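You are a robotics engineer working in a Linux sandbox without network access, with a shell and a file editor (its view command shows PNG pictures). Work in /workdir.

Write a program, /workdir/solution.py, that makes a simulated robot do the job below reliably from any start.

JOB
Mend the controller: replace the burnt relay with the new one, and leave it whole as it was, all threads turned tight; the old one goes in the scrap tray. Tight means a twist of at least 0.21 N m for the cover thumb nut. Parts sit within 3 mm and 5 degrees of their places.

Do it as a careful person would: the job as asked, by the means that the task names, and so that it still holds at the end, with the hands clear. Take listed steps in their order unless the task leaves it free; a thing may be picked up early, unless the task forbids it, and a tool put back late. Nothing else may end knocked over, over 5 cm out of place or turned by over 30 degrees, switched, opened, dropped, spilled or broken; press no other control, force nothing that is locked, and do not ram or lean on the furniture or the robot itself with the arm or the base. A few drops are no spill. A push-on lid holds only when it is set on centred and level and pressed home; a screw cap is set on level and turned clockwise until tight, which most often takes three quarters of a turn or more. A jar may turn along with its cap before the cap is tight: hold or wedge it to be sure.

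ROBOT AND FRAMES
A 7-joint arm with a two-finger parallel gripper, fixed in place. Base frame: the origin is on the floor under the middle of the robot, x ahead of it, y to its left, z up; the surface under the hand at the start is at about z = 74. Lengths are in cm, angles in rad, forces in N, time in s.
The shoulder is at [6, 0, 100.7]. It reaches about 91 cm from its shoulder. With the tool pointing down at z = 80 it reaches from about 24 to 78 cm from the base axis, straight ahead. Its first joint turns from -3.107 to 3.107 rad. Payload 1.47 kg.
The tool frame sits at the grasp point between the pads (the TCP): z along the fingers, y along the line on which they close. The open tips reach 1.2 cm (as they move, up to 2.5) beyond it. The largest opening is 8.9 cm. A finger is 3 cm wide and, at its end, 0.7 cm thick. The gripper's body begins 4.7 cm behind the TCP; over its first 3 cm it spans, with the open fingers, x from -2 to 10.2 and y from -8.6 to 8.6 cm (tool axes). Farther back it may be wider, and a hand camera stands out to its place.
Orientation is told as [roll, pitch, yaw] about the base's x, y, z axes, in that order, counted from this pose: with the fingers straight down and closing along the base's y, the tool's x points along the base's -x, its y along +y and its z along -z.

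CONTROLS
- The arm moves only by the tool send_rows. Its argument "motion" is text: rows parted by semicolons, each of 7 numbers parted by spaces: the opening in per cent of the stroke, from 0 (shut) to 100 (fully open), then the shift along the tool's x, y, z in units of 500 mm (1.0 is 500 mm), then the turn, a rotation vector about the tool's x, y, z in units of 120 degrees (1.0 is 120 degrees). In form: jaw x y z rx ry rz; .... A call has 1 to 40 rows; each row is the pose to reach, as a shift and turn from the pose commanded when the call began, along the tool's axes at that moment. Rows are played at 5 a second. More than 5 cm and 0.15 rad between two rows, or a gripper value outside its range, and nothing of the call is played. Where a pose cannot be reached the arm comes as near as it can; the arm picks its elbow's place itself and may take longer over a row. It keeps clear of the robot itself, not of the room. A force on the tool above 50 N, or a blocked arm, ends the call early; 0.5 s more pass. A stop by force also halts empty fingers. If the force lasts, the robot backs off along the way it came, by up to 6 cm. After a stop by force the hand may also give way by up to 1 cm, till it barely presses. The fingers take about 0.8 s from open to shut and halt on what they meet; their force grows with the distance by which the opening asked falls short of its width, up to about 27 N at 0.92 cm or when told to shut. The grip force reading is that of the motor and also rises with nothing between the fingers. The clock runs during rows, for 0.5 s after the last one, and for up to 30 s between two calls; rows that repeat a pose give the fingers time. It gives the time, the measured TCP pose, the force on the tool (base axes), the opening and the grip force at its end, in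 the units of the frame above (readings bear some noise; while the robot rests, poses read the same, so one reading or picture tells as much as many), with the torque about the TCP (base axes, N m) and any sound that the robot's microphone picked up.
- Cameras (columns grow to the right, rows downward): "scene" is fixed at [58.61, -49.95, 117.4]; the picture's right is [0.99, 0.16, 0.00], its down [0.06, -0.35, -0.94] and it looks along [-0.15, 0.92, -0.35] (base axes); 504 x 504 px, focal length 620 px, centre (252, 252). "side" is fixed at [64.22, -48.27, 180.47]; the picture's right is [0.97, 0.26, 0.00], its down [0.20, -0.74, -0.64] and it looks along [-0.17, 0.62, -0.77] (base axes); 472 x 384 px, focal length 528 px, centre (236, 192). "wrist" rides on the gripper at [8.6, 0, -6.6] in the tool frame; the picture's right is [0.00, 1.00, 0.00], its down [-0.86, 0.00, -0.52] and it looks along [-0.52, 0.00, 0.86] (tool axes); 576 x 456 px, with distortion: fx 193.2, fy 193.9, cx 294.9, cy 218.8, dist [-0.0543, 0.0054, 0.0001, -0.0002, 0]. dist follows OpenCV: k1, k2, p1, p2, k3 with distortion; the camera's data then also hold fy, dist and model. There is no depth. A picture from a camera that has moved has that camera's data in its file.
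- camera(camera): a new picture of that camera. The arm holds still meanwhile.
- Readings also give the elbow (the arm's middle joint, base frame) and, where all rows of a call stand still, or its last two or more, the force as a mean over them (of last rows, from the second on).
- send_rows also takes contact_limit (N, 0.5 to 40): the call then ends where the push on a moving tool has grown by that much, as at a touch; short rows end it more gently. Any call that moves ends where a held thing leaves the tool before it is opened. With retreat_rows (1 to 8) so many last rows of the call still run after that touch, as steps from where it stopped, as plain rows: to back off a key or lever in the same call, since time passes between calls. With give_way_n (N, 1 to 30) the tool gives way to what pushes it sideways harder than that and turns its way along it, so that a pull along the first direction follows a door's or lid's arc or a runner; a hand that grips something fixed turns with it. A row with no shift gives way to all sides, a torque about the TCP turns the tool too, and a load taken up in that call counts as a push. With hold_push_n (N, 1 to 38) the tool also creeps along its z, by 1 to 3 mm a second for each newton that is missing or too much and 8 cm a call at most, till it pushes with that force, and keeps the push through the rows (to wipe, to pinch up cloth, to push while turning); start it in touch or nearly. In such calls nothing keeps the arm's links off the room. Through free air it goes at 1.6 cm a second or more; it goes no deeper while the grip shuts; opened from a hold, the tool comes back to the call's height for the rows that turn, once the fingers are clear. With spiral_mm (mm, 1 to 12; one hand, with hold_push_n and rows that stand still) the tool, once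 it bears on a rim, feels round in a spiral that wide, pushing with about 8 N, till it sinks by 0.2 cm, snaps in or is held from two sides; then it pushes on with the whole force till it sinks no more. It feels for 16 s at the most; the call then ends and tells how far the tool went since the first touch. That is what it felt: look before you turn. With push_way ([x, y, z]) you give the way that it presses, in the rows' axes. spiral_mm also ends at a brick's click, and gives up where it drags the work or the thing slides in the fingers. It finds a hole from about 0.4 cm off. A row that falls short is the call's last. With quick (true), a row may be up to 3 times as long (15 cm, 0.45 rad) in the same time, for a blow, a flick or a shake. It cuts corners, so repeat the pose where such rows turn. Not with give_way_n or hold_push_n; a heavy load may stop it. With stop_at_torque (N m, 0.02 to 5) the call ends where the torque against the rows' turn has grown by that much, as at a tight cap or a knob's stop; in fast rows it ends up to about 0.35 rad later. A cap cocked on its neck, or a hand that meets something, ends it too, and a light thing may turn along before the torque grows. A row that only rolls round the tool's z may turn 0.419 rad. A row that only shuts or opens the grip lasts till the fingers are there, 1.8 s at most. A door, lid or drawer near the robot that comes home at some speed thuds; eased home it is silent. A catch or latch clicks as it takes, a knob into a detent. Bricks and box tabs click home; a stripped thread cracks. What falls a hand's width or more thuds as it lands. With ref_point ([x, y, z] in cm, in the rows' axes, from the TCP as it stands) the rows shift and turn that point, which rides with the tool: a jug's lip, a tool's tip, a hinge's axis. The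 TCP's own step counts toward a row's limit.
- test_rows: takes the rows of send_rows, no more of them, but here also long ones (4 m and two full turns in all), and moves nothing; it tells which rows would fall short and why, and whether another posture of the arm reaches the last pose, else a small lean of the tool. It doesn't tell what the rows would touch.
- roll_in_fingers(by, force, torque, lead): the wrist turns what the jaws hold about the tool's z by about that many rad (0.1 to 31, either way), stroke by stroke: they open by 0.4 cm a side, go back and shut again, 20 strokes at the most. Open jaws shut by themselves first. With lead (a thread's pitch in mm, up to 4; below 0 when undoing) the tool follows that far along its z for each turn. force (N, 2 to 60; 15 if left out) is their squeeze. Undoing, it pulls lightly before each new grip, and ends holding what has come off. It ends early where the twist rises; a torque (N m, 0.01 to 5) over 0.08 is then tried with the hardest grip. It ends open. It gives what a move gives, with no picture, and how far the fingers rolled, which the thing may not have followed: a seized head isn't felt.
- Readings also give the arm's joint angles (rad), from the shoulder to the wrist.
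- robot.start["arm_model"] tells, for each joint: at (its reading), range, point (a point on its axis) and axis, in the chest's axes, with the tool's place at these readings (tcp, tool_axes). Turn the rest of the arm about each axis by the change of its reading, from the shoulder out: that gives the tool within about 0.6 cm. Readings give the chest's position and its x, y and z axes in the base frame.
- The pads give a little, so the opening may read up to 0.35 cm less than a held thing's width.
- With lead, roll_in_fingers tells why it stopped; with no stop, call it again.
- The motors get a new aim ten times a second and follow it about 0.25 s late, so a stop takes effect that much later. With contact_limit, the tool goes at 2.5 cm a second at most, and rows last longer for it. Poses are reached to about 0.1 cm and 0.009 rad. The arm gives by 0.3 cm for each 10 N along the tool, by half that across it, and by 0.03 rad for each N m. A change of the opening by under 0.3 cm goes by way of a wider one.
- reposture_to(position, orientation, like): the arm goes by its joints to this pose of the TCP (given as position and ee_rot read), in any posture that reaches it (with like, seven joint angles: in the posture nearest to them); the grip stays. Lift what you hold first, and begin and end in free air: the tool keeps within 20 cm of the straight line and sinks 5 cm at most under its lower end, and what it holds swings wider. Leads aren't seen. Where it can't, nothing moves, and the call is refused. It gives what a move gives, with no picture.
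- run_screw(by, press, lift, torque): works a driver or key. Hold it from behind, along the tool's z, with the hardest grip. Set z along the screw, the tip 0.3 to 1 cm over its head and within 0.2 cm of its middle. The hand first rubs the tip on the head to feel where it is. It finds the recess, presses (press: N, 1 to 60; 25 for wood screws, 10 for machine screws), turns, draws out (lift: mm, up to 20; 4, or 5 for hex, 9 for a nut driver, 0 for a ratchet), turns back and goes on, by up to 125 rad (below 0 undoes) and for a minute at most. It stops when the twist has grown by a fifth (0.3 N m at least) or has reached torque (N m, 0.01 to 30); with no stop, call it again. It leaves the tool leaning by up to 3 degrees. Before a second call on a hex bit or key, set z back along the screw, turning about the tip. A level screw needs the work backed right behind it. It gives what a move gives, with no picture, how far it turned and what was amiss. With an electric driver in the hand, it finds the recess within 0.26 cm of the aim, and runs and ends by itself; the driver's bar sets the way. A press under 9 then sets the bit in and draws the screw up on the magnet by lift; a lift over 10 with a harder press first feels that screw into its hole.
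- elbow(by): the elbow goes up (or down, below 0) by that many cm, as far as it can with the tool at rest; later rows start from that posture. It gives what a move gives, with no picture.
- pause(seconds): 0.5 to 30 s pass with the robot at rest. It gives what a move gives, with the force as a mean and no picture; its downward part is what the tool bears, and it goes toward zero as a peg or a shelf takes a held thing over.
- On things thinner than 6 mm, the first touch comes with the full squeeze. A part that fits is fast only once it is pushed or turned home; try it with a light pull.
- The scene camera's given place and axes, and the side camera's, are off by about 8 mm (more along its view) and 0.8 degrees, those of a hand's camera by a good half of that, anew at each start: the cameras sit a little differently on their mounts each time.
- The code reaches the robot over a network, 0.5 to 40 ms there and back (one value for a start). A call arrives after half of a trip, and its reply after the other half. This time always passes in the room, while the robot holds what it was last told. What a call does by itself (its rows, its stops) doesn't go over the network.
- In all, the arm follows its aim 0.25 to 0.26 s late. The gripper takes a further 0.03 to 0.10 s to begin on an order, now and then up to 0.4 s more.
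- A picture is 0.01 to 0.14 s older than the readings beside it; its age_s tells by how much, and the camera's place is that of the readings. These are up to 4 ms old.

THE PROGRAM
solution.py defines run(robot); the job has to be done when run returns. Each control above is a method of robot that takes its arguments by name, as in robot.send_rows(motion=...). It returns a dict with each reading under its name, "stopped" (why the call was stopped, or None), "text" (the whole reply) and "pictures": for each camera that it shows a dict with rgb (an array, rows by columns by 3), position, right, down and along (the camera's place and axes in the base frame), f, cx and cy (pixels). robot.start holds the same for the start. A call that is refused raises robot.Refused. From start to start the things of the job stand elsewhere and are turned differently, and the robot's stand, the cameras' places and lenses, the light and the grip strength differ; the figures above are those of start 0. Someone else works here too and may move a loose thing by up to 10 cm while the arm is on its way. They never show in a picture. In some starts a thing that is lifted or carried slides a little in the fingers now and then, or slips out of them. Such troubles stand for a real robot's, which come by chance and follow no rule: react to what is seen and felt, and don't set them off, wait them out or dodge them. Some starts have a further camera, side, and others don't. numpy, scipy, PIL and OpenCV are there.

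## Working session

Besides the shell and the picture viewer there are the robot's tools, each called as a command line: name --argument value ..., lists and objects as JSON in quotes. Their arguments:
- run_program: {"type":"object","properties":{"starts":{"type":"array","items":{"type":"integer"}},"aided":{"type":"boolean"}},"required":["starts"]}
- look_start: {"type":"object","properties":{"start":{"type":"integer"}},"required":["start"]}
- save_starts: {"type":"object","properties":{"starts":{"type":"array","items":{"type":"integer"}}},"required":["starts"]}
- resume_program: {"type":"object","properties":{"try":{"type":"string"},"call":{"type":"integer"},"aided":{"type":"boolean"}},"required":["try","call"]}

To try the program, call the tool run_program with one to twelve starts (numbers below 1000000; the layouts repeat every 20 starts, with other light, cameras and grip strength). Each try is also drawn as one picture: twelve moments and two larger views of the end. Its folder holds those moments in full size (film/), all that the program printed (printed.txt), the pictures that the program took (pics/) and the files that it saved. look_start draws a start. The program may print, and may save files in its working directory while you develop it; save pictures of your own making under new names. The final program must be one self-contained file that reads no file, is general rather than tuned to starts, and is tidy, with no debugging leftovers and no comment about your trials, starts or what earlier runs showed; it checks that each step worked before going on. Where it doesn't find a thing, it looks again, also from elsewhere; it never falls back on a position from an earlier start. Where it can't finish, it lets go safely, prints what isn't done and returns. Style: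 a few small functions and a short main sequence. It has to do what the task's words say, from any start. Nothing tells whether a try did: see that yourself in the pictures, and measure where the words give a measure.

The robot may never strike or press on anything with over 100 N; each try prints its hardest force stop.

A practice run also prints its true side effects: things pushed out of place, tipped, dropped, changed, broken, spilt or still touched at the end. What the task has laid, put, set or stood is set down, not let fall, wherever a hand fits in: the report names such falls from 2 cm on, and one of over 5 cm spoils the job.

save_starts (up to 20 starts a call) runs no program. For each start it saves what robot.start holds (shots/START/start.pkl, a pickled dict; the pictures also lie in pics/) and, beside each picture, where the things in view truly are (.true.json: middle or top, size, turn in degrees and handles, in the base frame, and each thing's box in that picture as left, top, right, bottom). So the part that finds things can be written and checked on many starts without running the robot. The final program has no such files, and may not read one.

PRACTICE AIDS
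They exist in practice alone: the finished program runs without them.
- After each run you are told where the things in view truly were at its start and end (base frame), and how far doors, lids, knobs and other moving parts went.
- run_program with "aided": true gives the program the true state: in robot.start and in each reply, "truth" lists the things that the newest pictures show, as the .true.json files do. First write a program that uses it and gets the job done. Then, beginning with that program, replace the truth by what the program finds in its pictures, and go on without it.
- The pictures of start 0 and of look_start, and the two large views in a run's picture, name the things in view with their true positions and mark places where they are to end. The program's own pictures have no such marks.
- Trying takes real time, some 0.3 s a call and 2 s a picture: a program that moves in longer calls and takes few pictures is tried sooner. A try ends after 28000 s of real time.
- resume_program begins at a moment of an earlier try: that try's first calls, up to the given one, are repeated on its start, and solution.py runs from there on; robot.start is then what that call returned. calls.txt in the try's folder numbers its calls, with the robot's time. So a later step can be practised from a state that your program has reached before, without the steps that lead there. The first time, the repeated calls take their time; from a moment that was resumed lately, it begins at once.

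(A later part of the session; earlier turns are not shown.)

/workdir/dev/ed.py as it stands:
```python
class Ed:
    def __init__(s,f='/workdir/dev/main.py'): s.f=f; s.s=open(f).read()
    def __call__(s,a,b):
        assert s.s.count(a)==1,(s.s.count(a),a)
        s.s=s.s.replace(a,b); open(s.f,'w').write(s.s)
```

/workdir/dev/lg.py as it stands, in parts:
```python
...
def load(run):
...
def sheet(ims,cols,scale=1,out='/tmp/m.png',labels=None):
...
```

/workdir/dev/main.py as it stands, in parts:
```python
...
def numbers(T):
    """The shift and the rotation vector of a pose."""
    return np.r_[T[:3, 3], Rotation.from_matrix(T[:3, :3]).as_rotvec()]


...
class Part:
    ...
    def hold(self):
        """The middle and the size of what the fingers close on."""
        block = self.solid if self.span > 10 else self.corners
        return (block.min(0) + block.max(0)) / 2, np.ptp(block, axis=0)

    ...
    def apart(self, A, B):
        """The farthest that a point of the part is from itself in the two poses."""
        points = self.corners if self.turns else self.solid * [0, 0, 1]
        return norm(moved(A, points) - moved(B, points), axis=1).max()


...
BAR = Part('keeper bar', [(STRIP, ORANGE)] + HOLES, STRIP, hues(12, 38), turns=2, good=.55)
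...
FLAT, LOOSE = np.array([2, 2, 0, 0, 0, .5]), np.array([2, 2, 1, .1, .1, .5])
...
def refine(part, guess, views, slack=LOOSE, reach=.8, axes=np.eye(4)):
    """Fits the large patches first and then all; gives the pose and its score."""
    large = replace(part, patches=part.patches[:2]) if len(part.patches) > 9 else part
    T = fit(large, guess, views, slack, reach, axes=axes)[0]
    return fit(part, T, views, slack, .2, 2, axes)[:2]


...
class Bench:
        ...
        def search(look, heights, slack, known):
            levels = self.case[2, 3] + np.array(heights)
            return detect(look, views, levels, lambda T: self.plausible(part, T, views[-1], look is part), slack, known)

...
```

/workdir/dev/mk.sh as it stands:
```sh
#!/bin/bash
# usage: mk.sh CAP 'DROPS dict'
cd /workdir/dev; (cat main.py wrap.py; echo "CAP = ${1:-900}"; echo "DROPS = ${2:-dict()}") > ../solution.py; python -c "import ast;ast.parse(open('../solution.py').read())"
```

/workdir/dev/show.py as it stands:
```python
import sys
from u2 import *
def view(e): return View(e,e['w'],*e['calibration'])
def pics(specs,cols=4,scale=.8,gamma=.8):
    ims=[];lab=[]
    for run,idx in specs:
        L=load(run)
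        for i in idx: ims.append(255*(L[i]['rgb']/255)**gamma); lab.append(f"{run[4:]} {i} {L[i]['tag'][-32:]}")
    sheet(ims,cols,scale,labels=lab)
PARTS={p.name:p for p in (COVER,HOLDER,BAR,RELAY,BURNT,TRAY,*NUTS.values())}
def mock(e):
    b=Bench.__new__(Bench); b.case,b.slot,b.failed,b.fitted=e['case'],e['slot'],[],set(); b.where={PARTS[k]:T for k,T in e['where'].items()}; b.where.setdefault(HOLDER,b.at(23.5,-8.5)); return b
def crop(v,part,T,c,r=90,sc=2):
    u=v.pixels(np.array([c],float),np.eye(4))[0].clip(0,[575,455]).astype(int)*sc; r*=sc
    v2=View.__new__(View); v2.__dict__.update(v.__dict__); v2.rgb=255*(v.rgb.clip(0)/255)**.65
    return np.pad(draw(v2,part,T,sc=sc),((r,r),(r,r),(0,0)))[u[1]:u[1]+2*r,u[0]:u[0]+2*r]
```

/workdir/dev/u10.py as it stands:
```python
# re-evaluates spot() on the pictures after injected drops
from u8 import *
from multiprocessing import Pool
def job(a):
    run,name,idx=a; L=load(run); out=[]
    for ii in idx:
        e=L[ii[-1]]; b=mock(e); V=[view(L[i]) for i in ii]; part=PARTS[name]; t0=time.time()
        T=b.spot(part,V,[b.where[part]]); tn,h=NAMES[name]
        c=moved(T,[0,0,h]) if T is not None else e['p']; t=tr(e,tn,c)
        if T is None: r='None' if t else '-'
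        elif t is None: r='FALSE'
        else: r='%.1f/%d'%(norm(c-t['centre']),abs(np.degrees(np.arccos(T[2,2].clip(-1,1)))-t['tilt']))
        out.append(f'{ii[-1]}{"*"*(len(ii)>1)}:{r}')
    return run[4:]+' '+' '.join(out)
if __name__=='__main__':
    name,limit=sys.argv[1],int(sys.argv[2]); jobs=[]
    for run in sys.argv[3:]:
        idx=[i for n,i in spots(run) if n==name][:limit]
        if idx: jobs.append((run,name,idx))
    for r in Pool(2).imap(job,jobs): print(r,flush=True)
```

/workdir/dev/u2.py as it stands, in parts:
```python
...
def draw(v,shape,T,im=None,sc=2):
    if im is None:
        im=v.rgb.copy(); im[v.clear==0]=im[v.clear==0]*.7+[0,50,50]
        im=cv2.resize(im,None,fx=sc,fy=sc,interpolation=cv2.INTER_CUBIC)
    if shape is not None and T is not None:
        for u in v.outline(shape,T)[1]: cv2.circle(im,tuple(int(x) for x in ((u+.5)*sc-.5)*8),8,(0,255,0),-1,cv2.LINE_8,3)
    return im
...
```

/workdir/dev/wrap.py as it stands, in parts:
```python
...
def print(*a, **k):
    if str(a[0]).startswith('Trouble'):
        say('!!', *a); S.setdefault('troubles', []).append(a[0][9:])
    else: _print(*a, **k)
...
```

```bash
cd /workdir/dev; export OMP_NUM_THREADS=1; sed -i 's/T=b.spot(part,V,\[b.where\[part\]\]); tn/T=b.spot(part,V,[b.where[part]] if part in b.where else []); tn/' u10.py; python u10.py 'new relay' 16 017_start16 017_start1 2>&1 | tail -20; ./mk.sh 2400; echo built
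```

```text
start16 9:0.2/0 42*:0.1/0 44*:0.0/0 50:None 51:None 52:None 53:0.1/0 55*:0.1/1 56:0.0/1 57:None 58:1.4/17 59:2.9/119 61*:None 62:None 63:None 64:None
start1 9:0.2/0 41*:0.1/0 43*:0.1/0 48:None 49:None 50:7.2/84 52*:None 53:None 54:4.0/35 55:5.3/57 57*:0.1/0 58:0.8/0 60*:0.1/0 63*:0.1/0 65*:0.1/0 69:0.1/0
built
```

```bash
cd /workdir/dev; export OMP_NUM_THREADS=1; cat > a.py <<'E'
from show import *
pics([('017_start16',[50,51,52,53,54,55,56,57,58,59,60,61])],4,.6)
E
python a.py && grep -n "PIC 5[0-9]\|PIC 6[0-4]\|\* spot new\|!!" ../runs/017_start16/trace.txt | cut -c1-170 | head -50
```

```text
33:   43.1 * spot new relay [36.12  5.43  0.    0.    0.    2.71] ERR [-0.09 -0.12  0.  ] yaw -0.6 tilt 0/0 cpu 1.0
320:  459.2 * spot new relay [36.18  5.46  0.    0.    0.    2.72] ERR [-0.03 -0.05  0.  ] yaw -0.0 tilt 0/0 cpu 2.3
326:  464.7 * spot new relay [36.2   5.48  0.    0.    0.    2.72] ERR [-0.01 -0.04  0.  ] yaw -0.2 tilt 0/0 cpu 2.2
355:  504.1 !! Trouble: it slipped out of the fingers
368:  523.1    PIC 50 plug_in>find>look_from>look
369:  523.1 * spot new relay None none cpu 0.4
371:  525.3    PIC 51 plug_in>find>look_from>look
372:  525.3 * spot new relay None none cpu 0.2
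374:  527.6    PIC 52 plug_in>find>look_from>look
375:  527.6 * spot new relay None none cpu 2.0
377:  531.7    PIC 53 plug_in>find>look_from>look
378:  531.7 * spot new relay [ 1.65  0.64  3.38  0.44 -0.94 -0.07] ERR [0.01 0.05 0.14] yaw -0.4 tilt 60/60 cpu 3.7
380:  538.9    PIC 54 plug_in>find>inspect>look_from>look
382:  542.4    PIC 55 plug_in>find>inspect>look_from>look
383:  542.4 * spot new relay None none cpu 6.1
384:  542.4    PIC 56 plug_in>find>look
385:  542.4 * spot new relay None none cpu 3.4
387:  553.9    PIC 57 plug_in>find>look_from>look
388:  553.9 * spot new relay None none cpu 3.5
390:  559.4    PIC 58 plug_in>find>look_from>look
391:  559.4 * spot new relay None none cpu 3.5
394:  566.0    PIC 59 plug_in>find>look_from>look
395:  566.0 * spot new relay [ 7.17 -0.4   4.11  2.62  0.18  1.31] ERR [ 2.88 -0.75 -1.15] yaw 18.6 tilt 126/0 cpu 2.8
397:  572.3    PIC 60 plug_in>find>inspect>look_from>look
399:  575.7    PIC 61 plug_in>find>inspect>look_from>look
400:  575.7 * spot new relay None none cpu 3.1
401:  575.7    PIC 62 plug_in>find>look
402:  575.7 * spot new relay None none cpu 2.1
404:  584.5    PIC 63 plug_in>find>look_from>look
405:  584.5 * spot new relay None none cpu 0.1
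407:  589.4    PIC 64 plug_in>find>look_from>look
408:  589.4 * spot new relay None none cpu 0.2
411:  591.4 * spot new relay None none cpu 0.1
414:  593.6 * spot new relay None none cpu 0.1
417:  595.7 * spot new relay None none cpu 2.3
420:  599.7 * spot new relay [ 1.6   0.59  3.28 -1.36 -0.67  2.71] ERR [ 0.03 -0.07  0.09] yaw 2.8 tilt 58/60 cpu 3.1
425:  607.9 * spot new relay None none cpu 3.1
427:  607.9 * spot new relay None none cpu 2.3
430:  617.0 * spot new relay [ 1.09  0.5   4.15  0.5  -0.95 -0.05] ERR [-0.54 -0.22  0.84] yaw -1.3 tilt 62/60 cpu 2.6
435:  624.9 * spot new relay None none cpu 4.1
437:  624.9 * spot new relay None none cpu 2.7
440:  635.2 * spot new relay None none cpu 0.4
443:  637.5 * spot new relay None none cpu 0.1
444:  637.5 !! find the new relay is not to be seen
445:  637.5 !! Trouble: the new relay is not to be seen
458:  651.4 * spot new relay [ 1.61  0.61  3.35  0.44 -0.94 -0.07] ERR [-0.01  0.03  0.12] yaw -0.4 tilt 60/60 cpu 2.6
463:  660.9 * spot new relay None none cpu 4.8
465:  660.9 * spot new relay None none cpu 2.2
468:  669.9 * spot new relay None none cpu 3.8
471:  675.5 * spot new relay None none cpu 1.9
```

View /tmp/m.png

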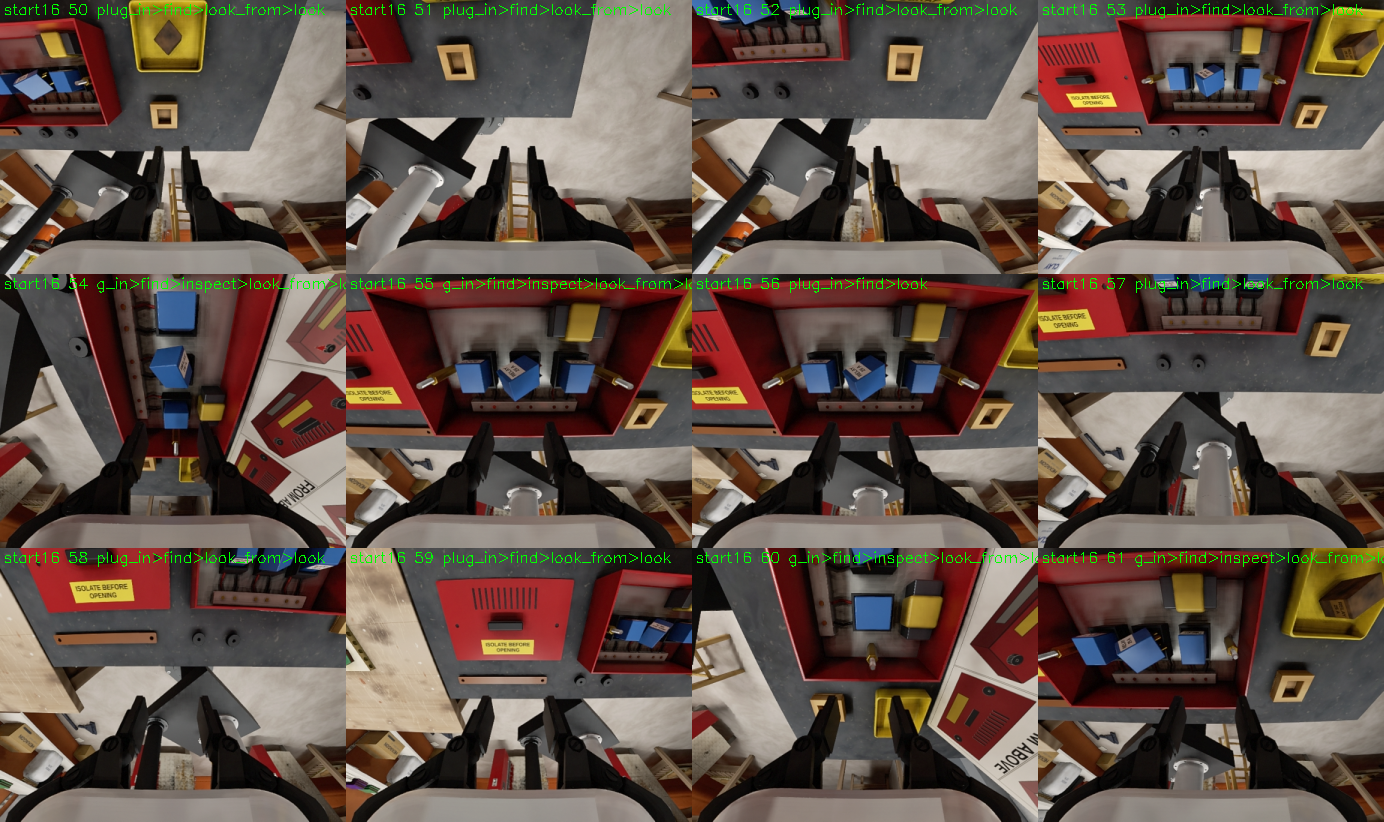

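run_program --starts '[38,20,21,36,39,22,23,24,25,26,27,28]' --aided true

```text
start 38: the program ran to its end; ended at 1741 s after 1150 calls; force stops 0; side effects: kc bar is still touched; picture: runs/019_start38/film.png
truly, at the start (base frame, cm): controller cover middle [47.8, 35.4, 82.7], turned -45.0 degrees; relay middle [53.8, 17.4, 75.7], turned -172.0 degrees; cover thumb nut middle [40.2, 43.0, 82.4], turned -45.0 degrees; cover thumb nut middle [55.4, 27.7, 82.4], turned -45.0 degrees; scrap tray top [66.1, 24.4, 74.4], turned 42.0 degrees; kiln controller middle [47.8, 35.4, 78.2], turned -45.0 degrees; leaflet middle [65.5, 56.4, 87.3], turned -39.0 degrees; scrap tray middle [66.1, 24.4, 75.5], turned 42.0 degrees; spares holder middle [56.1, 8.9, 75.1], turned -51.0 degrees
truly, at the end (base frame, cm): keeper bar middle [15.5, 48.5, 74.4], turned -45.0 degrees; controller cover middle [26.5, 56.6, 75.3], turned -45.0 degrees; relay middle [43.4, 39.7, 77.8], turned -45.0 degrees; relay middle [47.8, 35.3, 77.8], turned 135.0 degrees; relay middle [52.2, 31.0, 77.8], turned -45.0 degrees; cover thumb nut middle [30.2, 33.2, 74.7], turned -117.0 degrees; cover thumb nut middle [35.8, 27.7, 74.7], turned -108.0 degrees; burnt relay middle [66.1, 24.4, 76.9], turned -93.0 degrees; scrap tray top [66.1, 24.4, 74.4], turned 42.0 degrees; kiln controller middle [47.8, 35.4, 78.2], turned -45.0 degrees; mosaic tile middle [-7.4, 82.7, 76.0], turned -55.0 degrees
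CAP
sim 1741.4 wall 2401 pics 179 {'the keeper bar does not sit well in the ': 4}

start 20: the program ran to its end; ended at 1755 s after 1161 calls; force stops 0; side effects: kc bar is still touched; picture: runs/019_start20/film.png
truly, at the start (base frame, cm): controller cover middle [44.3, 38.9, 82.7], turned -45.0 degrees; relay middle [68.5, 7.8, 76.5], turned 57.0 degrees; cover thumb nut middle [36.6, 46.5, 82.4], turned -45.0 degrees; cover thumb nut middle [51.9, 31.3, 82.4], turned -45.0 degrees; scrap tray top [66.2, 25.5, 74.4], turned -45.0 degrees; kiln controller middle [44.3, 38.9, 78.2], turned -45.0 degrees
truly, at the end (base frame, cm): keeper bar middle [12.1, 52.0, 84.1], turned -45.0 degrees; controller cover middle [23.0, 60.1, 75.3], turned -45.0 degrees; relay middle [39.9, 43.3, 77.8], turned -45.0 degrees; relay middle [44.2, 38.9, 77.8], turned 135.0 degrees; relay middle [48.6, 34.5, 77.8], turned -45.0 degrees; cover thumb nut middle [26.6, 36.8, 74.7], turned -3.0 degrees; cover thumb nut middle [32.2, 31.1, 74.7], turned 27.0 degrees; burnt relay middle [66.2, 25.5, 76.9], turned 0.0 degrees; scrap tray top [66.2, 25.5, 74.4], turned -45.0 degrees; kiln controller middle [44.3, 38.9, 78.2], turned -45.0 degrees; mosaic tile middle [-10.9, 86.3, 76.0], turned -55.0 degrees; mosaic tile middle [-4.7, 92.4, 76.0], turned -36.0 degrees
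CAP
sim 1755.0 wall 2407 pics 205 {'it slipped out of the fingers': 3, 'the keeper bar does not sit well in the ': 4}

start 21: the program ran to its end; ended at 1795 s after 1200 calls; force stops 0; side effects: none; picture: runs/019_start21/film.png
truly, at the start (base frame, cm): controller cover middle [40.7, 35.4, 82.7], turned -45.0 degrees; relay middle [60.5, 4.7, 76.5], turned -7.0 degrees; cover thumb nut middle [33.1, 43.0, 82.4], turned -45.0 degrees; cover thumb nut middle [48.4, 27.7, 82.4], turned -45.0 degrees; scrap tray top [62.6, 21.9, 74.4], turned -45.0 degrees; kiln controller middle [40.7, 35.4, 78.2], turned -45.0 degrees
truly, at the end (base frame, cm): keeper bar middle [8.5, 48.4, 74.4], turned -45.0 degrees; controller cover middle [19.4, 56.7, 75.3], turned -45.0 degrees; relay middle [36.3, 39.7, 77.8], turned -45.0 degrees; relay middle [40.7, 35.4, 77.8], turned -45.0 degrees; relay middle [45.1, 31.0, 77.8], turned -45.0 degrees; cover thumb nut middle [23.1, 33.2, 74.7], turned 12.0 degrees; cover thumb nut middle [28.8, 27.5, 74.7], turned 38.0 degrees; burnt relay middle [62.8, 22.4, 76.9], turned -90.0 degrees; scrap tray top [62.7, 21.9, 74.4], turned -45.0 degrees; mosaic tile middle [-14.4, 82.7, 76.0], turned -55.0 degrees; mosaic tile middle [-8.3, 88.9, 76.0], turned -36.0 degrees; kiln controller middle [40.7, 35.4, 78.2], turned -45.0 degrees; mosaic tile middle [-2.1, 95.0, 76.0], turned -51.0 degrees
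CAP
sim 1794.9 wall 2401 pics 196 {'it slipped out of the fingers': 5, 'the keeper bar does not sit well in the ': 3, 'something is in the way of the keeper ba': 1}

start 36: the program ran to its end; ended at 1722 s after 1144 calls; force stops 0; side effects: kc bar is still touched; picture: runs/019_start36/film.png
truly, at the start (base frame, cm): controller cover middle [37.2, 31.8, 82.7], turned -45.0 degrees; relay middle [66.7, 10.2, 76.5], turned 111.0 degrees; cover thumb nut middle [29.6, 39.5, 82.4], turned -45.0 degrees; cover thumb nut middle [44.8, 24.2, 82.4], turned -45.0 degrees; scrap tray top [59.1, 18.4, 74.4], turned -45.0 degrees; spares holder middle [47.8, 9.2, 75.1], turned -45.0 degrees; kiln controller middle [37.2, 31.8, 78.2], turned -45.0 degrees; scrap tray middle [59.1, 18.4, 75.5], turned -45.0 degrees
truly, at the end (base frame, cm): keeper bar middle [5.0, 44.8, 74.4], turned -45.0 degrees; controller cover middle [16.0, 53.0, 75.3], turned -45.0 degrees; relay middle [32.8, 36.2, 77.8], turned -45.0 degrees; relay middle [37.2, 31.8, 77.8], turned 135.0 degrees; relay middle [41.6, 27.4, 77.8], turned -45.0 degrees; cover thumb nut middle [19.5, 29.7, 74.7], turned 63.0 degrees; cover thumb nut middle [25.2, 24.0, 74.7], turned 93.0 degrees; burnt relay middle [59.2, 18.4, 76.9], turned -90.0 degrees; scrap tray top [59.1, 18.4, 74.4], turned -45.0 degrees; kiln controller middle [37.2, 31.8, 78.2], turned -45.0 degrees; mosaic tile middle [-18.0, 79.2, 76.0], turned -55.0 degrees
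CAP
sim 1722.2 wall 2400 pics 194 {'it slipped out of the fingers': 3, 'the keeper bar does not sit well in the ': 4}

start 39: the program ran to its end; ended at 1739 s after 1166 calls; force stops 0; side effects: none; picture: runs/019_start39/film.png
truly, at the start (base frame, cm): controller cover middle [47.8, 35.4, 82.7], turned -45.0 degrees; relay middle [67.4, 11.4, 76.5], turned -112.0 degrees; cover thumb nut middle [40.2, 43.0, 82.4], turned -45.0 degrees; cover thumb nut middle [55.4, 27.7, 82.4], turned -45.0 degrees; scrap tray top [69.7, 21.9, 74.4], turned -45.0 degrees; kiln controller middle [47.8, 35.4, 78.2], turned -45.0 degrees; leaflet middle [60.9, 56.9, 87.3], turned -32.0 degrees; spares holder middle [58.4, 12.7, 75.1], turned -45.0 degrees; scrap tray middle [69.7, 21.9, 75.5], turned -45.0 degrees
truly, at the end (base frame, cm): keeper bar middle [15.6, 48.4, 74.4], turned -45.0 degrees; controller cover middle [26.6, 56.6, 75.3], turned -45.0 degrees; relay middle [43.4, 39.7, 77.8], turned -45.0 degrees; relay middle [47.8, 35.4, 77.8], turned -45.0 degrees; relay middle [52.2, 31.0, 77.8], turned -45.0 degrees; cover thumb nut middle [30.1, 33.4, 74.7], turned -119.0 degrees; cover thumb nut middle [35.7, 27.6, 74.7], turned -109.0 degrees; burnt relay middle [69.6, 21.9, 76.9], turned 0.0 degrees; scrap tray top [69.7, 21.9, 74.4], turned -45.0 degrees; kiln controller middle [47.8, 35.4, 78.2], turned -45.0 degrees; mosaic tile middle [-7.4, 82.7, 76.0], turned -55.0 degrees; leaflet middle [60.9, 56.9, 87.3], turned -32.0 degrees
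CAP
sim 1739.2 wall 2401 pics 179 {'the keeper bar does not sit well in the ': 4, 'something is in the way of the keeper ba': 1}

start 22: the program ran to its end; ended at 1738 s after 1117 calls; force stops 0; side effects: kc bar is still touched; picture: runs/019_start22/film.png
truly, at the start (base frame, cm): controller cover middle [37.2, 38.9, 82.7], turned -45.0 degrees; relay middle [36.6, 18.9, 76.5], turned 129.0 degrees; cover thumb nut middle [29.6, 46.5, 82.4], turned -45.0 degrees; cover thumb nut middle [44.8, 31.3, 82.4], turned -45.0 degrees; scrap tray top [59.1, 25.5, 74.4], turned -45.0 degrees; spares holder middle [47.8, 16.3, 75.1], turned -45.0 degrees; kiln controller middle [37.2, 38.9, 78.2], turned -45.0 degrees; scrap tray middle [59.1, 25.5, 75.5], turned -45.0 degrees
truly, at the end (base frame, cm): keeper bar middle [5.0, 51.8, 84.0], turned -45.0 degrees; controller cover middle [15.9, 60.1, 75.3], turned -45.0 degrees; relay middle [37.2, 38.9, 77.8], turned 135.0 degrees; cover thumb nut middle [19.4, 36.7, 74.7], turned -29.0 degrees; cover thumb nut middle [25.2, 31.2, 74.7], turned 53.0 degrees; scrap tray top [59.1, 25.5, 74.4], turned -45.0 degrees; kiln controller middle [37.2, 38.9, 78.2], turned -45.0 degrees; leaflet middle [45.7, 65.8, 87.3], turned -41.0 degrees; mosaic tile middle [-18.0, 86.3, 76.0], turned -55.0 degrees
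CAP
sim 1738.2 wall 2401 pics 186 {'the keeper bar does not sit well in the ': 4, 'something is in the way of the keeper ba': 1}

start 23: the program ran to its end; ended at 1705 s after 1137 calls; force stops 0; side effects: none; picture: runs/019_start23/film.png
truly, at the start (base frame, cm): controller cover middle [37.2, 38.9, 82.7], turned -45.0 degrees; relay middle [46.8, 8.6, 76.5], turned 54.0 degrees; cover thumb nut middle [29.6, 46.5, 82.4], turned -45.0 degrees; cover thumb nut middle [44.8, 31.3, 82.4], turned -45.0 degrees; scrap tray top [59.1, 25.5, 74.4], turned -45.0 degrees; kiln controller middle [37.2, 38.9, 78.2], turned -45.0 degrees; spares holder middle [47.8, 16.3, 75.1], turned -45.0 degrees; leaflet middle [48.9, 59.1, 87.3], turned -53.0 degrees; scrap tray middle [59.1, 25.5, 75.5], turned -45.0 degrees
truly, at the end (base frame, cm): keeper bar middle [5.1, 52.0, 74.4], turned -45.0 degrees; controller cover middle [15.9, 60.2, 75.3], turned -45.0 degrees; relay middle [32.8, 43.3, 77.8], turned -45.0 degrees; relay middle [37.2, 38.9, 77.8], turned 135.0 degrees; relay middle [41.6, 34.5, 77.8], turned -45.0 degrees; cover thumb nut middle [19.6, 36.9, 74.7], turned -29.0 degrees; cover thumb nut middle [25.3, 31.1, 74.7], turned 53.0 degrees; burnt relay middle [59.2, 25.4, 76.9], turned 0.0 degrees; scrap tray top [59.1, 25.5, 74.4], turned -45.0 degrees; kiln controller middle [37.2, 38.9, 78.2], turned -45.0 degrees; mosaic tile middle [-18.0, 86.3, 76.0], turned -55.0 degrees; leaflet middle [48.9, 59.1, 87.3], turned -53.0 degrees
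CAP
sim 1704.6 wall 2402 pics 190 {'it slipped out of the fingers': 6, 'the keeper bar does not sit well in the ': 1}

start 24: the program ran to its end; ended at 1779 s after 1197 calls; force stops 0; side effects: none; picture: runs/019_start24/film.png
truly, at the start (base frame, cm): controller cover middle [40.7, 42.4, 82.7], turned -45.0 degrees; relay middle [41.7, 19.7, 76.5], turned 162.0 degrees; cover thumb nut middle [33.1, 50.1, 82.4], turned -45.0 degrees; cover thumb nut middle [48.4, 34.8, 82.4], turned -45.0 degrees; scrap tray top [62.6, 29.0, 74.4], turned -45.0 degrees; kiln controller middle [40.7, 42.4, 78.2], turned -45.0 degrees
truly, at the end (base frame, cm): keeper bar middle [8.4, 55.5, 74.4], turned -45.0 degrees; controller cover middle [19.5, 63.7, 75.3], turned -45.0 degrees; relay middle [36.3, 46.8, 77.8], turned -45.0 degrees; relay middle [40.8, 42.4, 77.8], turned 135.0 degrees; relay middle [45.1, 38.0, 77.8], turned -45.0 degrees; cover thumb nut middle [23.1, 40.2, 74.7], turned -127.0 degrees; cover thumb nut middle [28.7, 34.5, 74.7], turned -91.0 degrees; burnt relay middle [62.7, 29.1, 76.9], turned 0.0 degrees; scrap tray top [62.7, 29.0, 74.4], turned -45.0 degrees; kiln controller middle [40.7, 42.4, 78.2], turned -45.0 degrees; mosaic tile middle [-14.4, 89.8, 76.0], turned -55.0 degrees; mosaic tile middle [-8.3, 96.0, 76.0], turned -36.0 degrees
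CAP
sim 1778.8 wall 2400 pics 202 {'it slipped out of the fingers': 5, 'the keeper bar does not sit well in the ': 3}

start 25: the program ran to its end; ended at 1808 s after 1202 calls; force stops 0; side effects: kc bar is still touched; picture: runs/019_start25/film.png
truly, at the start (base frame, cm): controller cover middle [37.2, 38.9, 82.7], turned -45.0 degrees; relay middle [56.3, 8.5, 76.5], turned -8.0 degrees; cover thumb nut middle [29.6, 46.5, 82.4], turned -45.0 degrees; cover thumb nut middle [44.8, 31.3, 82.4], turned -45.0 degrees; scrap tray top [59.1, 25.5, 74.4], turned -45.0 degrees; kiln controller middle [37.2, 38.9, 78.2], turned -45.0 degrees
truly, at the end (base frame, cm): keeper bar middle [5.0, 51.9, 84.1], turned -45.0 degrees; controller cover middle [16.0, 60.1, 75.3], turned -45.0 degrees; relay middle [32.8, 43.3, 77.8], turned -45.0 degrees; relay middle [37.2, 38.9, 77.8], turned -45.0 degrees; relay middle [41.6, 34.5, 77.8], turned -45.0 degrees; cover thumb nut middle [19.5, 36.8, 74.7], turned -9.0 degrees; cover thumb nut middle [25.2, 31.2, 74.7], turned 53.0 degrees; burnt relay middle [59.0, 25.5, 76.9], turned 0.0 degrees; scrap tray top [59.1, 25.5, 74.4], turned -45.0 degrees; kiln controller middle [37.2, 38.9, 78.2], turned -45.0 degrees; mosaic tile middle [-18.0, 86.3, 76.0], turned -55.0 degrees
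CAP
sim 1807.5 wall 2407 pics 200 {'the keeper bar does not sit well in the ': 5, 'the keeper bar has moved': 1}

start 26: the program ran to its end; ended at 1707 s after 1145 calls; force stops 0; side effects: none; picture: runs/019_start26/film.png
truly, at the start (base frame, cm): controller cover middle [44.3, 46.0, 82.7], turned -45.0 degrees; relay middle [64.2, 21.2, 76.5], turned -70.0 degrees; cover thumb nut middle [36.6, 53.6, 82.4], turned -45.0 degrees; cover thumb nut middle [51.9, 38.3, 82.4], turned -45.0 degrees; scrap tray top [66.2, 32.5, 74.4], turned -45.0 degrees; spares holder middle [54.9, 23.3, 75.1], turned -45.0 degrees; kiln controller middle [44.3, 46.0, 78.2], turned -45.0 degrees; scrap tray middle [66.2, 32.5, 75.5], turned -45.0 degrees
truly, at the end (base frame, cm): keeper bar middle [12.0, 59.1, 74.4], turned -45.0 degrees; controller cover middle [22.9, 67.1, 75.3], turned -45.0 degrees; relay middle [39.9, 50.3, 77.8], turned -45.0 degrees; relay middle [44.2, 46.0, 77.8], turned -45.0 degrees; relay middle [48.6, 41.6, 77.8], turned -45.0 degrees; cover thumb nut middle [26.5, 43.8, 74.7], turned -155.0 degrees; cover thumb nut middle [32.2, 38.1, 74.7], turned -120.0 degrees; burnt relay middle [66.2, 32.5, 76.9], turned 0.0 degrees; scrap tray top [66.2, 32.5, 74.4], turned -45.0 degrees; kiln controller middle [44.3, 46.0, 78.2], turned -45.0 degrees
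CAP
sim 1707.2 wall 2401 pics 187 {'the keeper bar does not sit well in the ': 5}

start 27: the program ran to its end; ended at 1780 s after 1155 calls; force stops 0; side effects: kc bar is still touched; picture: runs/019_start27/film.png
truly, at the start (base frame, cm): controller cover middle [40.7, 35.4, 82.7], turned -45.0 degrees; relay middle [36.2, 20.2, 76.5], turned 132.0 degrees; cover thumb nut middle [33.1, 43.0, 82.4], turned -45.0 degrees; cover thumb nut middle [48.4, 27.7, 82.4], turned -45.0 degrees; scrap tray top [62.6, 21.9, 74.4], turned -45.0 degrees; leaflet middle [48.3, 61.3, 87.3], turned -40.0 degrees; kiln controller middle [40.7, 35.4, 78.2], turned -45.0 degrees
truly, at the end (base frame, cm): keeper bar middle [8.5, 48.5, 77.2], turned -45.0 degrees; controller cover middle [19.6, 56.7, 75.3], turned -45.0 degrees; relay middle [36.3, 39.7, 77.8], turned -45.0 degrees; relay middle [40.7, 35.3, 77.8], turned 135.0 degrees; relay middle [45.1, 30.9, 77.8], turned -45.0 degrees; cover thumb nut middle [23.0, 33.3, 74.7], turned 16.0 degrees; cover thumb nut middle [28.6, 27.6, 74.7], turned -175.0 degrees; burnt relay middle [62.6, 21.9, 76.9], turned 0.0 degrees; scrap tray top [62.7, 21.9, 74.4], turned -45.0 degrees; kiln controller middle [40.7, 35.3, 78.2], turned -45.0 degrees; leaflet middle [48.3, 61.3, 87.3], turned -40.0 degrees; mosaic tile middle [-8.3, 88.9, 76.0], turned -36.0 degrees
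CAP
sim 1779.9 wall 2402 pics 191 {'the keeper bar does not sit well in the ': 5}

start 28: the program ran to its end; ended at 1719 s after 1163 calls; force stops 0; side effects: none; picture: runs/019_start28/film.png
truly, at the start (base frame, cm): controller cover middle [47.8, 28.3, 82.7], turned -45.0 degrees; relay middle [41.0, 14.0, 76.5], turned -137.0 degrees; cover thumb nut middle [40.2, 35.9, 82.4], turned -45.0 degrees; cover thumb nut middle [55.4, 20.6, 82.4], turned -45.0 degrees; scrap tray top [69.7, 14.8, 74.4], turned -45.0 degrees; spares holder middle [58.4, 5.7, 75.1], turned -45.0 degrees; kiln controller middle [47.8, 28.3, 78.2], turned -45.0 degrees
truly, at the end (base frame, cm): keeper bar middle [15.6, 41.4, 74.4], turned -45.0 degrees; controller cover middle [26.7, 49.5, 75.3], turned -45.0 degrees; relay middle [43.4, 32.7, 77.8], turned -45.0 degrees; relay middle [47.8, 28.3, 77.8], turned 135.0 degrees; relay middle [52.2, 23.9, 77.8], turned -45.0 degrees; cover thumb nut middle [30.1, 26.2, 74.7], turned -14.0 degrees; cover thumb nut middle [35.9, 20.4, 74.7], turned -91.0 degrees; burnt relay middle [69.8, 14.9, 76.9], turned -90.0 degrees; scrap tray top [69.7, 14.8, 74.4], turned -45.0 degrees; kiln controller middle [47.8, 28.3, 78.2], turned -45.0 degrees
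CAP
sim 1719.1 wall 2401 pics 196 {'it slipped out of the fingers': 4, 'the keeper bar does not sit well in the ': 3}
```

```bash
cd /workdir/dev; grep -h "\* grasp keeper" ../runs/019_start26/trace.txt | head -5 | cut -c1-150; for s in 25 21 39 22; do echo == $s; grep -B12 "in the way of the keeper\|bar has moved" ../runs/019_start$s/trace.txt | grep -v PIC | cut -c1-210 | head -13; done
```

```text
  345.7 * grasp keeper bar held [ 1.56 -0.   -2.7  -0.   -0.01  0.  ] cpu 0.3
  505.6 * grasp keeper bar held [ 1.56 -0.   -2.65  0.   -0.01 -0.  ] cpu 1.0
  539.0 * grasp keeper bar held [ 1.57 -0.   -2.69  0.   -0.    0.  ] cpu 0.9
  572.2 * grasp keeper bar held [ 1.52  0.   -2.72 -0.    0.    0.  ] cpu 0.9
  608.8 * grasp keeper bar held [ 1.53 -0.   -2.62 -0.   -0.    0.  ] cpu 0.8
== 25
 1407.3 * measure_case ERR [-0.02 -0.04 -0.  ] yaw 0.01 cpu 0.2
 1411.0    take_squarely>take>grasp>find>inspect>look>travel>move   [-28.6  -20.33  12.14   0.     0.     0.  ] F [-0.4, 1.3, -0.7] Mz 0.01 w 4.99 q [ 0.67 -0.09  0.79 -0.64] 
 1412.7    take_squarely>take>grasp>find>inspect>look>travel>move   [-33.5  -13.52  12.04   0.     0.     0.  ] F [-0.1, -0.4, 0.9] Mz 0.02 w 4.99 q [ 0.56 -0.25  0.89 -0.57] 
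 1412.7 * spot keeper bar [-32.23 -13.52   0.    -0.    -0.    -0.  ] ERR [-0.04 -0.06  0.  ] yaw -0.2 tilt 0/0 cpu 0.2
 1412.7 * find keeper bar [-32.23 -13.52   0.    -0.    -0.    -0.  ] ERR [-0.04 -0.06  0.  ] yaw -0.2 tilt 0/0 cpu 0.6
 1414.3    take_squarely>take>grasp>travel>move   [-33.71 -13.59  12.14   0.    -0.    -0.01] F [-0.1, -0.4, -0.1] Mz 0.01 w 3.8 q [ 0.55 -0.25  0.9  -0.56] 
 1415.5    take_squarely>take>grasp>settle   [-33.64 -13.5   12.03   0.    -0.    -0.01] F [-0.2, 0.0, -0.6] Mz 0.0 w 3.8 q [ 0.55 -0.25  0.89 -0.56] 
 1416.6    take_squarely>take>grasp>settle   [-33.74 -13.5   12.18  -0.     0.    -0.  ] F [0.1, 0.7, -0.1] Mz 0.01 w 3.8 q [ 0.56 -0.24  0.9  -0.58] 
 1421.4    take_squarely>take>grasp>move  {'contact_limit': 4} [-33.71 -13.48   2.64   0.     0.     0.  ] F [-0.5, -0.8, -0.4] Mz -0.04 w 3.8 q [ 0.47 -0.39  0.69 -0.48] 
 1421.4 !! grasp the keeper bar has moved
 1421.4 !! Trouble: the keeper bar has moved
== 21
 1089.5    measure_case>look_from>look>travel>move   [ 0.16 -5.63 17.11 -0.   -0.   -1.57] F [-0.2, -0.4, 0.2] Mz -0.02 w 1.4 q [ 0.25  0.01  0.93 -0.01] 
 1089.5 * measure_case ERR [ 0.09 -0.09 -0.  ] yaw 0.09 cpu 0.2
 1093.2    take_squarely>take>grasp>find>inspect>look>travel>move   [-27.62 -20.64  11.96  -0.     0.     0.  ] F [0.5, 0.6, 0.2] Mz 0.02 w 5.0 q [ 0.59  0.06  0.76 -0.85] 
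 1094.8    take_squarely>take>grasp>find>inspect>look>travel>move   [-32.55 -13.3   12.07   0.01  -0.     0.  ] F [0.8, 0.2, 0.3] Mz -0.03 w 5.0 q [ 0.57 -0.17  0.83 -0.71] 
 1094.8 * spot keeper bar [-31.05 -13.55   0.02   0.     0.    -0.01] ERR [-0.    0.04  0.02] yaw -0.2 tilt 0/180 cpu 0.3
 1094.8 * find keeper bar [-31.05 -13.55   0.02   0.     0.    -0.01] ERR [-0.    0.04  0.02] yaw -0.2 tilt 0/180 cpu 0.7
 1096.6    take_squarely>take>grasp>travel>move   [-32.64 -13.52  12.02  -0.     0.    -0.01] F [0.1, 0.0, -0.8] Mz -0.01 w 3.81 q [ 0.57 -0.16  0.83 -0.71] 
 1097.8    take_squarely>take>grasp>settle   [-32.55 -13.56  12.05  -0.     0.    -0.01] F [-0.4, -0.4, 0.5] Mz 0.0 w 3.81 q [ 0.57 -0.16  0.83 -0.71] 
 1102.3    take_squarely>take>grasp>move  {'contact_limit': 4} [-32.63 -13.41   3.23   0.    -0.    -0.01] F [-1.0, -0.5, 0.4] Mz 0.0 w 3.81 q [ 0.48 -0.34  0.62 -0.58] ['stopped in row 17: the force on the too
 1102.3 !! grasp something is in the way of the keeper bar
 1102.3 !! Trouble: something is in the way of the keeper bar
== 39
  747.5    measure_case>look_from>look>travel>move   [ 0.06 -5.7  17.01 -0.   -0.   -1.57] F [0.4, 0.1, -0.4] Mz 0.0 w 3.59 q [ 0.41 -0.07  0.96 -0.04] 
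  747.5 * measure_case ERR [-0.01 -0.02  0.05] yaw 0.07 cpu 0.2
  751.1    take_squarely>take>grasp>find>inspect>look>travel>move   [-28.52 -20.43  11.98  -0.    -0.     0.  ] F [0.1, 0.1, 0.3] Mz 0.02 w 4.98 q [ 0.75  0.02  0.77 -0.98] 
  752.7    take_squarely>take>grasp>find>inspect>look>travel>move   [-33.47 -13.56  12.03   0.     0.    -0.01] F [-0.6, -0.4, 0.7] Mz -0.04 w 4.98 q [ 0.71 -0.26  0.85 -0.77] 
  752.7 * spot keeper bar [-32.24 -13.39   0.     0.     0.     0.  ] ERR [-0.04  0.05  0.  ] yaw 0.1 tilt 0/0 cpu 0.2
  752.7 * find keeper bar [-32.24 -13.39   0.     0.     0.     0.  ] ERR [-0.04  0.05  0.  ] yaw 0.1 tilt 0/0 cpu 0.5
  754.4    take_squarely>take>grasp>travel>move   [-33.81 -13.46  12.16  -0.    -0.     0.  ] F [0.2, 0.3, 0.1] Mz 0.0 w 3.8 q [ 0.71 -0.27  0.87 -0.76] 
  755.5    take_squarely>take>grasp>settle   [-33.76 -13.37  12.24   0.     0.     0.  ] F [-0.5, -0.4, 0.4] Mz 0.0 w 3.8 q [ 0.71 -0.26  0.86 -0.77] 
  760.0    take_squarely>take>grasp>move  {'contact_limit': 4} [-33.87 -13.33   3.16  -0.    -0.     0.  ] F [0.9, 0.9, -0.2] Mz 0.0 w 3.8 q [ 0.59 -0.45  0.68 -0.64] ['stopped in row 17: the force on the tool 
  760.0 !! grasp something is in the way of the keeper bar
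  760.0 !! Trouble: something is in the way of the keeper bar
== 22
 1475.5    measure_case>look_from>look>travel>move   [ 0.05 -5.65 17.05  0.   -0.   -1.57] F [-0.7, 0.1, -0.5] Mz -0.02 w 3.66 q [-0.08 -0.    0.93  0.13] 
 1475.5 * measure_case ERR [-0.06 -0.07 -0.07] yaw -0.00 cpu 0.2
 1479.3    take_squarely>take>grasp>find>inspect>look>travel>move   [-28.47 -20.36  12.11  -0.     0.     0.  ] F [0.3, 0.3, 0.7] Mz -0.01 w 5.06 q [ 0.32 -0.03  0.78 -0.69] 
 1480.9    take_squarely>take>grasp>find>inspect>look>travel>move   [-33.5  -13.47  12.2    0.     0.    -0.  ] F [-1.1, -0.6, 0.1] Mz 0.0 w 5.06 q [ 0.22 -0.09  0.87 -0.68] 
 1480.9 * spot keeper bar [-32.03 -13.57   0.     0.     0.    -0.  ] ERR [ 0.09 -0.09  0.  ] yaw -0.2 tilt 0/0 cpu 0.2
 1480.9 * find keeper bar [-32.03 -13.57   0.     0.     0.    -0.  ] ERR [ 0.09 -0.09  0.  ] yaw -0.2 tilt 0/0 cpu 0.6
 1482.7    take_squarely>take>grasp>travel>move   [-33.52 -13.62  12.12   0.    -0.01  -0.  ] F [0.3, 0.5, 0.1] Mz 0.0 w 3.76 q [ 0.22 -0.1   0.88 -0.67] 
 1487.1    take_squarely>take>grasp>move  {'contact_limit': 4} [-33.71 -13.69   3.28  -0.     0.    -0.  ] F [0.3, -1.0, 1.4] Mz 0.03 w 3.76 q [ 0.21 -0.15  0.67 -0.63] ['stopped in row 16: the force on the too
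 1487.1 !! grasp something is in the way of the keeper bar
 1487.1 !! Trouble: something is in the way of the keeper bar
```

```bash
cd /workdir/dev; export OMP_NUM_THREADS=1; grep -A16 "1421.4 !! Trouble" ../runs/019_start25/trace.txt | grep "\*\|PIC" | cut -c1-150;  grep "1421.4    PIC" ../runs/019_start25/trace.txt
cat > a.py <<'E'
from show import *
import re
n=[int(m[1]) for l in open('/workdir/runs/019_start25/trace.txt') if (m:=re.search(r'1421.4    PIC (\d+)',l))][0]
L=load('019_start25'); e=L[n]; v=view(e); T=e['where']['keeper bar']
seen,score=refine(BAR,T,[v],FLAT*[1,1,0,0,0,.02],.4); print(score,BAR.apart(seen,T),numbers(inv(T)@seen))
sheet([draw(v,BAR,T),draw(v,BAR,seen)],2,.6)
E
python a.py
```

```text
 1432.8    PIC 154 put_back>measure_case>look_from>look
 1436.2    PIC 155 put_back>measure_case>look_from>look
 1436.2 * measure_case ERR [-0.03 -0.02 -0.  ] yaw 0.05 cpu 0.2
 1440.0    PIC 156 put_back>take_squarely>take>grasp>find>inspect>look
 1441.7    PIC 157 put_back>take_squarely>take>grasp>find>inspect>look
 1441.7 * spot keeper bar [-26.58 -18.7    0.     0.     0.    -0.01] ERR [ 0.08 -0.02  0.  ] yaw -0.4 tilt 0/0 cpu 0.2
 1421.4    PIC 153 put_back>take_squarely>take>grasp>look
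0.019957917009802335 0.08618026215100114 [-0.073 -0.014  0.    -0.     0.    -0.002]
```

View /tmp/m.png

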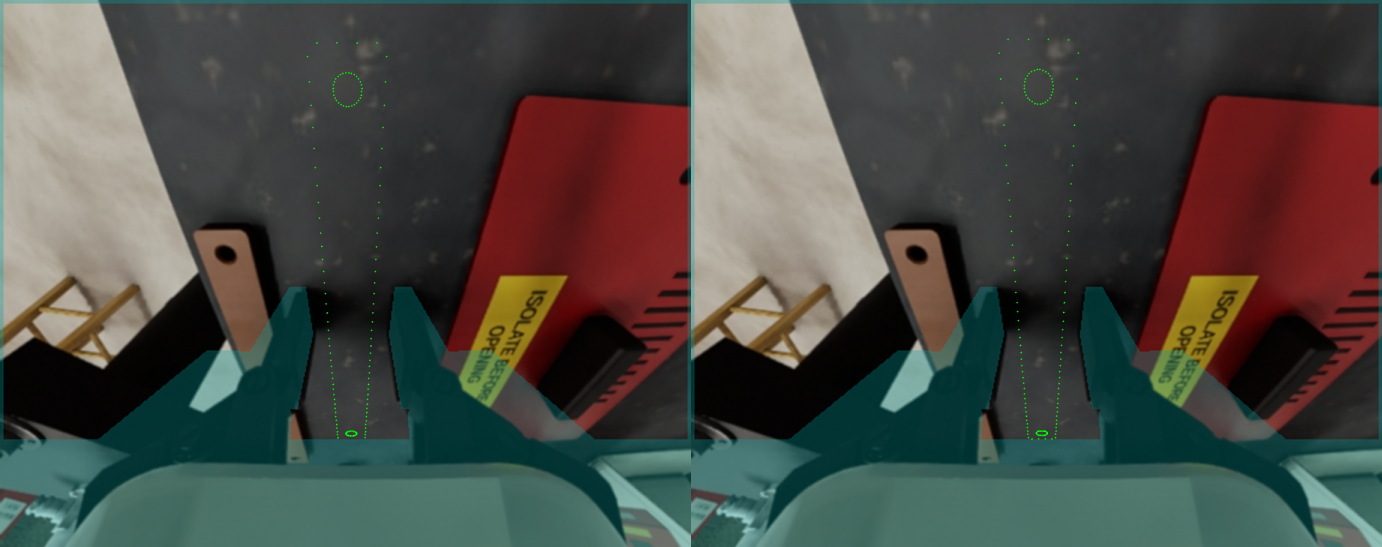

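```bash
cd /workdir/dev; cat > e10.py <<'E'
from ed import Ed
sub=Ed()
sub("part.hold[0])[0] - 1.5 * (part is BAR)","part.hold[0])[0] + 1.5 * (part is BAR)")
sub("self.failed, self.misses, held = self.failed[:-1], 0, inv(arm.tool) @ T","self.failed, self.misses, held = [], 0, inv(arm.tool) @ T")
E
python e10.py; grep -n "1.5 \* (part is BAR)" main.py; ./mk.sh 1800; cat slips.py; python slips.py $(cd ../runs; ls -d 019_*) 2>&1 | tail -40
```

```text
583:            return placed @ pose(along + 1.5 * (part is BAR), aside, min(depth - min(half, 2.5), half - .17) - TIP)
970:        up, aside = -bench.held[2, :3], moved(bench.held, part.hold[0])[0] + 1.5 * (part is BAR)
import glob,re,sys
n=0
for f in sorted(glob.glob('/workdir/runs/01[2-9]_*/trace.txt')+glob.glob('/workdir/runs/0[2-9][0-9]_*/trace.txt')):
    lines=open(f).read().split('\n'); step=''; tl=None; held=False; inj=False; prev=0
    for l in lines:
        if '=====' in l and 'OK' not in l: step=l.split('=====')[1].split('ERR')[0]
        if 'INJECTED' in l: inj=True
        m=re.match(r'\s*([\d.]+)\s+(\S+).*?\[([-\d. ]+)\] F.* w ([\d.]+) q',l)
        if not m: continue
        t,who,p,w=float(m[1]),m[2],[float(x) for x in m[3].split()],float(m[4])
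        if 'lift' in who and not held: held=True; tl=prev; p0=pp; inj=False; n+=1
        if held and 'fingers' in who: held=False
        if held and w<.5:
            held=False
            if not inj: print(f[14:-10],step.strip(),who[-22:],'t %.1f-%.1f'%(prev-tl,t-tl),'from',[round(x) for x in p0[:3]],'seen at',[round(x) for x in p[:3]],re.findall(r'row (\d+)',l)[:1])
        prev,pp=t,p
print(n,'lifts')
016_start17 take_off ['keeper bar'] y_aside>put>lower>move t 7.0-11.4 from [-2, 0, 9] seen at [-34, -13, 8] ['9']
016_start3 redrop ['burnt relay'] move t 12.2-14.2 from [22, -4, 4] seen at [0, 0, 12] ['7']
017_start0 put_back ['keeper bar', 6.3] carry>travel>rise>move t 2.1-3.9 from [-34, -13, 3] seen at [-34, -13, 12] []
017_start0 put_back ['keeper bar', 6.3] carry>travel>rise>move t 41.6-45.4 from [-31, -13, 3] seen at [2, 1, 22] ['5']
017_start1 plug_in [] seat>lower>move t 7.8-10.9 from [36, -8, 5] seen at [0, 0, 10] ['9']
017_start1 plug_in [] >put>carry>travel>move t 4.0-8.7 from [7, -15, 4] seen at [7, -15, 13] ['20']
017_start1 plug_in [] >put>carry>travel>move t 3.9-6.7 from [7, -15, 3] seen at [7, -15, 13] ['12']
017_start1 plug_in [] carry>travel>rise>move t 2.2-4.1 from [5, -15, 4] seen at [5, -15, 15] []
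017_start16 plug_in [] seat>carry>travel>move t 23.5-24.7 from [36, 5, 5] seen at [0, 0, 15] []
017_start19 take_off ['keeper bar'] >put>carry>travel>move t 3.3-5.4 from [-1, 0, 9] seen at [-16, -6, 12] ['8']
017_start3 screw_on [1] _nut>carry>travel>move t 4.0-5.9 from [-3, -14, 3] seen at [1, -10, 14] ['7']
017_start3 screw_on [1] >put>carry>travel>move t 4.0-6.1 from [-1, -11, 3] seen at [-4, -15, 14] []
017_start5 screw_on [-1] carry>travel>rise>move t 2.1-4.0 from [-11, -14, 3] seen at [-11, -14, 14] ['7']
019_start20 put_back ['keeper bar', 6.3] carry>travel>rise>move t 2.1-4.2 from [-33, -14, 3] seen at [-33, -13, 12] ['6']
019_start20 put_back ['keeper bar', 6.3] y_aside>put>lower>move t 5.0-8.9 from [-34, -13, 3] seen at [-34, -14, 9] ['8']
019_start20 put_back ['keeper bar', 6.3] carry>travel>rise>move t 2.2-4.1 from [-34, -13, 3] seen at [-34, -13, 12] ['6']
019_start21 put_back ['keeper bar', 6.3] ly>take>lift>rise>move t 0.0-2.2 from [-34, -13, 3] seen at [-34, -13, 5] ['8']
019_start21 put_back ['keeper bar', 6.3] carry>travel>rise>move t 2.1-4.3 from [-33, -14, 3] seen at [-34, -14, 12] ['6']
019_start21 put_back ['keeper bar', 6.3] ly>take>lift>rise>move t 0.0-2.2 from [-30, -13, 3] seen at [-30, -13, 5] []
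019_start21 put_back ['keeper bar', 6.3] carry>travel>rise>move t 2.2-4.4 from [-25, -15, 3] seen at [-25, -16, 12] ['6']
019_start21 put_back ['keeper bar', 6.3] carry>travel>rise>move t 2.1-4.2 from [-38, -14, 3] seen at [-38, -14, 12] ['6']
019_start23 take_off ['cover'] >put>carry>travel>move t 3.3-5.6 from [0, 0, 10] seen at [-19, 0, 14] ['9']
019_start23 put_back ['keeper bar', 6.3] y_aside>put>lower>move t 5.0-9.7 from [-33, -14, 3] seen at [-34, -14, 8] ['10']
019_start23 put_back ['keeper bar', 6.3] carry>travel>rise>move t 2.1-4.3 from [-34, -13, 3] seen at [-34, -14, 12] ['6']
019_start23 put_back ['keeper bar', 6.3] carry>travel>rise>move t 2.1-4.2 from [-34, -13, 3] seen at [-34, -13, 12] ['6']
019_start23 put_back ['keeper bar', 6.3] y_aside>put>lower>move t 5.0-10.7 from [-34, -13, 3] seen at [-33, -14, 5] []
019_start23 put_back ['keeper bar', 6.3] aside>put>lower>settle t 11.8-13.0 from [-34, -13, 3] seen at [-34, -13, 5] []
019_start24 put_back ['keeper bar', 6.3] ly>take>lift>rise>move t 0.0-2.0 from [-34, -13, 3] seen at [-34, -13, 5] ['8']
019_start24 put_back ['keeper bar', 6.3] >put>carry>travel>move t 3.9-5.0 from [-34, -13, 3] seen at [-33, -13, 12] []
019_start24 put_back ['keeper bar', 6.3] carry>travel>rise>move t 2.1-4.0 from [-34, -13, 3] seen at [-34, -13, 12] ['6']
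019_start24 put_back ['keeper bar', 6.3] de>put>lower>rise>move t 12.8-15.7 from [-34, -14, 3] seen at [-34, -13, 3] ['12']
019_start24 put_back ['keeper bar', 6.3] ly>take>lift>rise>move t 0.0-2.4 from [-33, -13, 3] seen at [-33, -13, 5] ['8']
019_start28 put_back ['keeper bar', 6.3] ly>take>lift>rise>move t 0.0-2.3 from [-34, -13, 3] seen at [-33, -13, 5] ['8']
019_start28 put_back ['keeper bar', 6.3] carry>travel>rise>move t 2.1-4.1 from [-34, -13, 3] seen at [-34, -13, 12] ['6']
019_start28 put_back ['keeper bar', 6.3] carry>travel>rise>move t 2.1-4.3 from [-34, -13, 3] seen at [-34, -14, 12] ['6']
019_start28 put_back ['keeper bar', 6.3] aside>put>lower>settle t 11.9-13.0 from [-34, -13, 3] seen at [-34, -14, 5] []
019_start36 take_off ['right thumb nut'] >put>carry>travel>move t 3.3-5.8 from [11, 0, 12] seen at [-3, -14, 15] []
019_start36 put_back ['keeper bar', 6.3] carry>travel>rise>move t 2.1-3.9 from [-34, -13, 3] seen at [-34, -13, 12] []
019_start36 put_back ['keeper bar', 6.3] de>put>lower>rise>move t 14.0-16.7 from [-34, -14, 3] seen at [-34, -13, 3] ['11']
939 lifts
```

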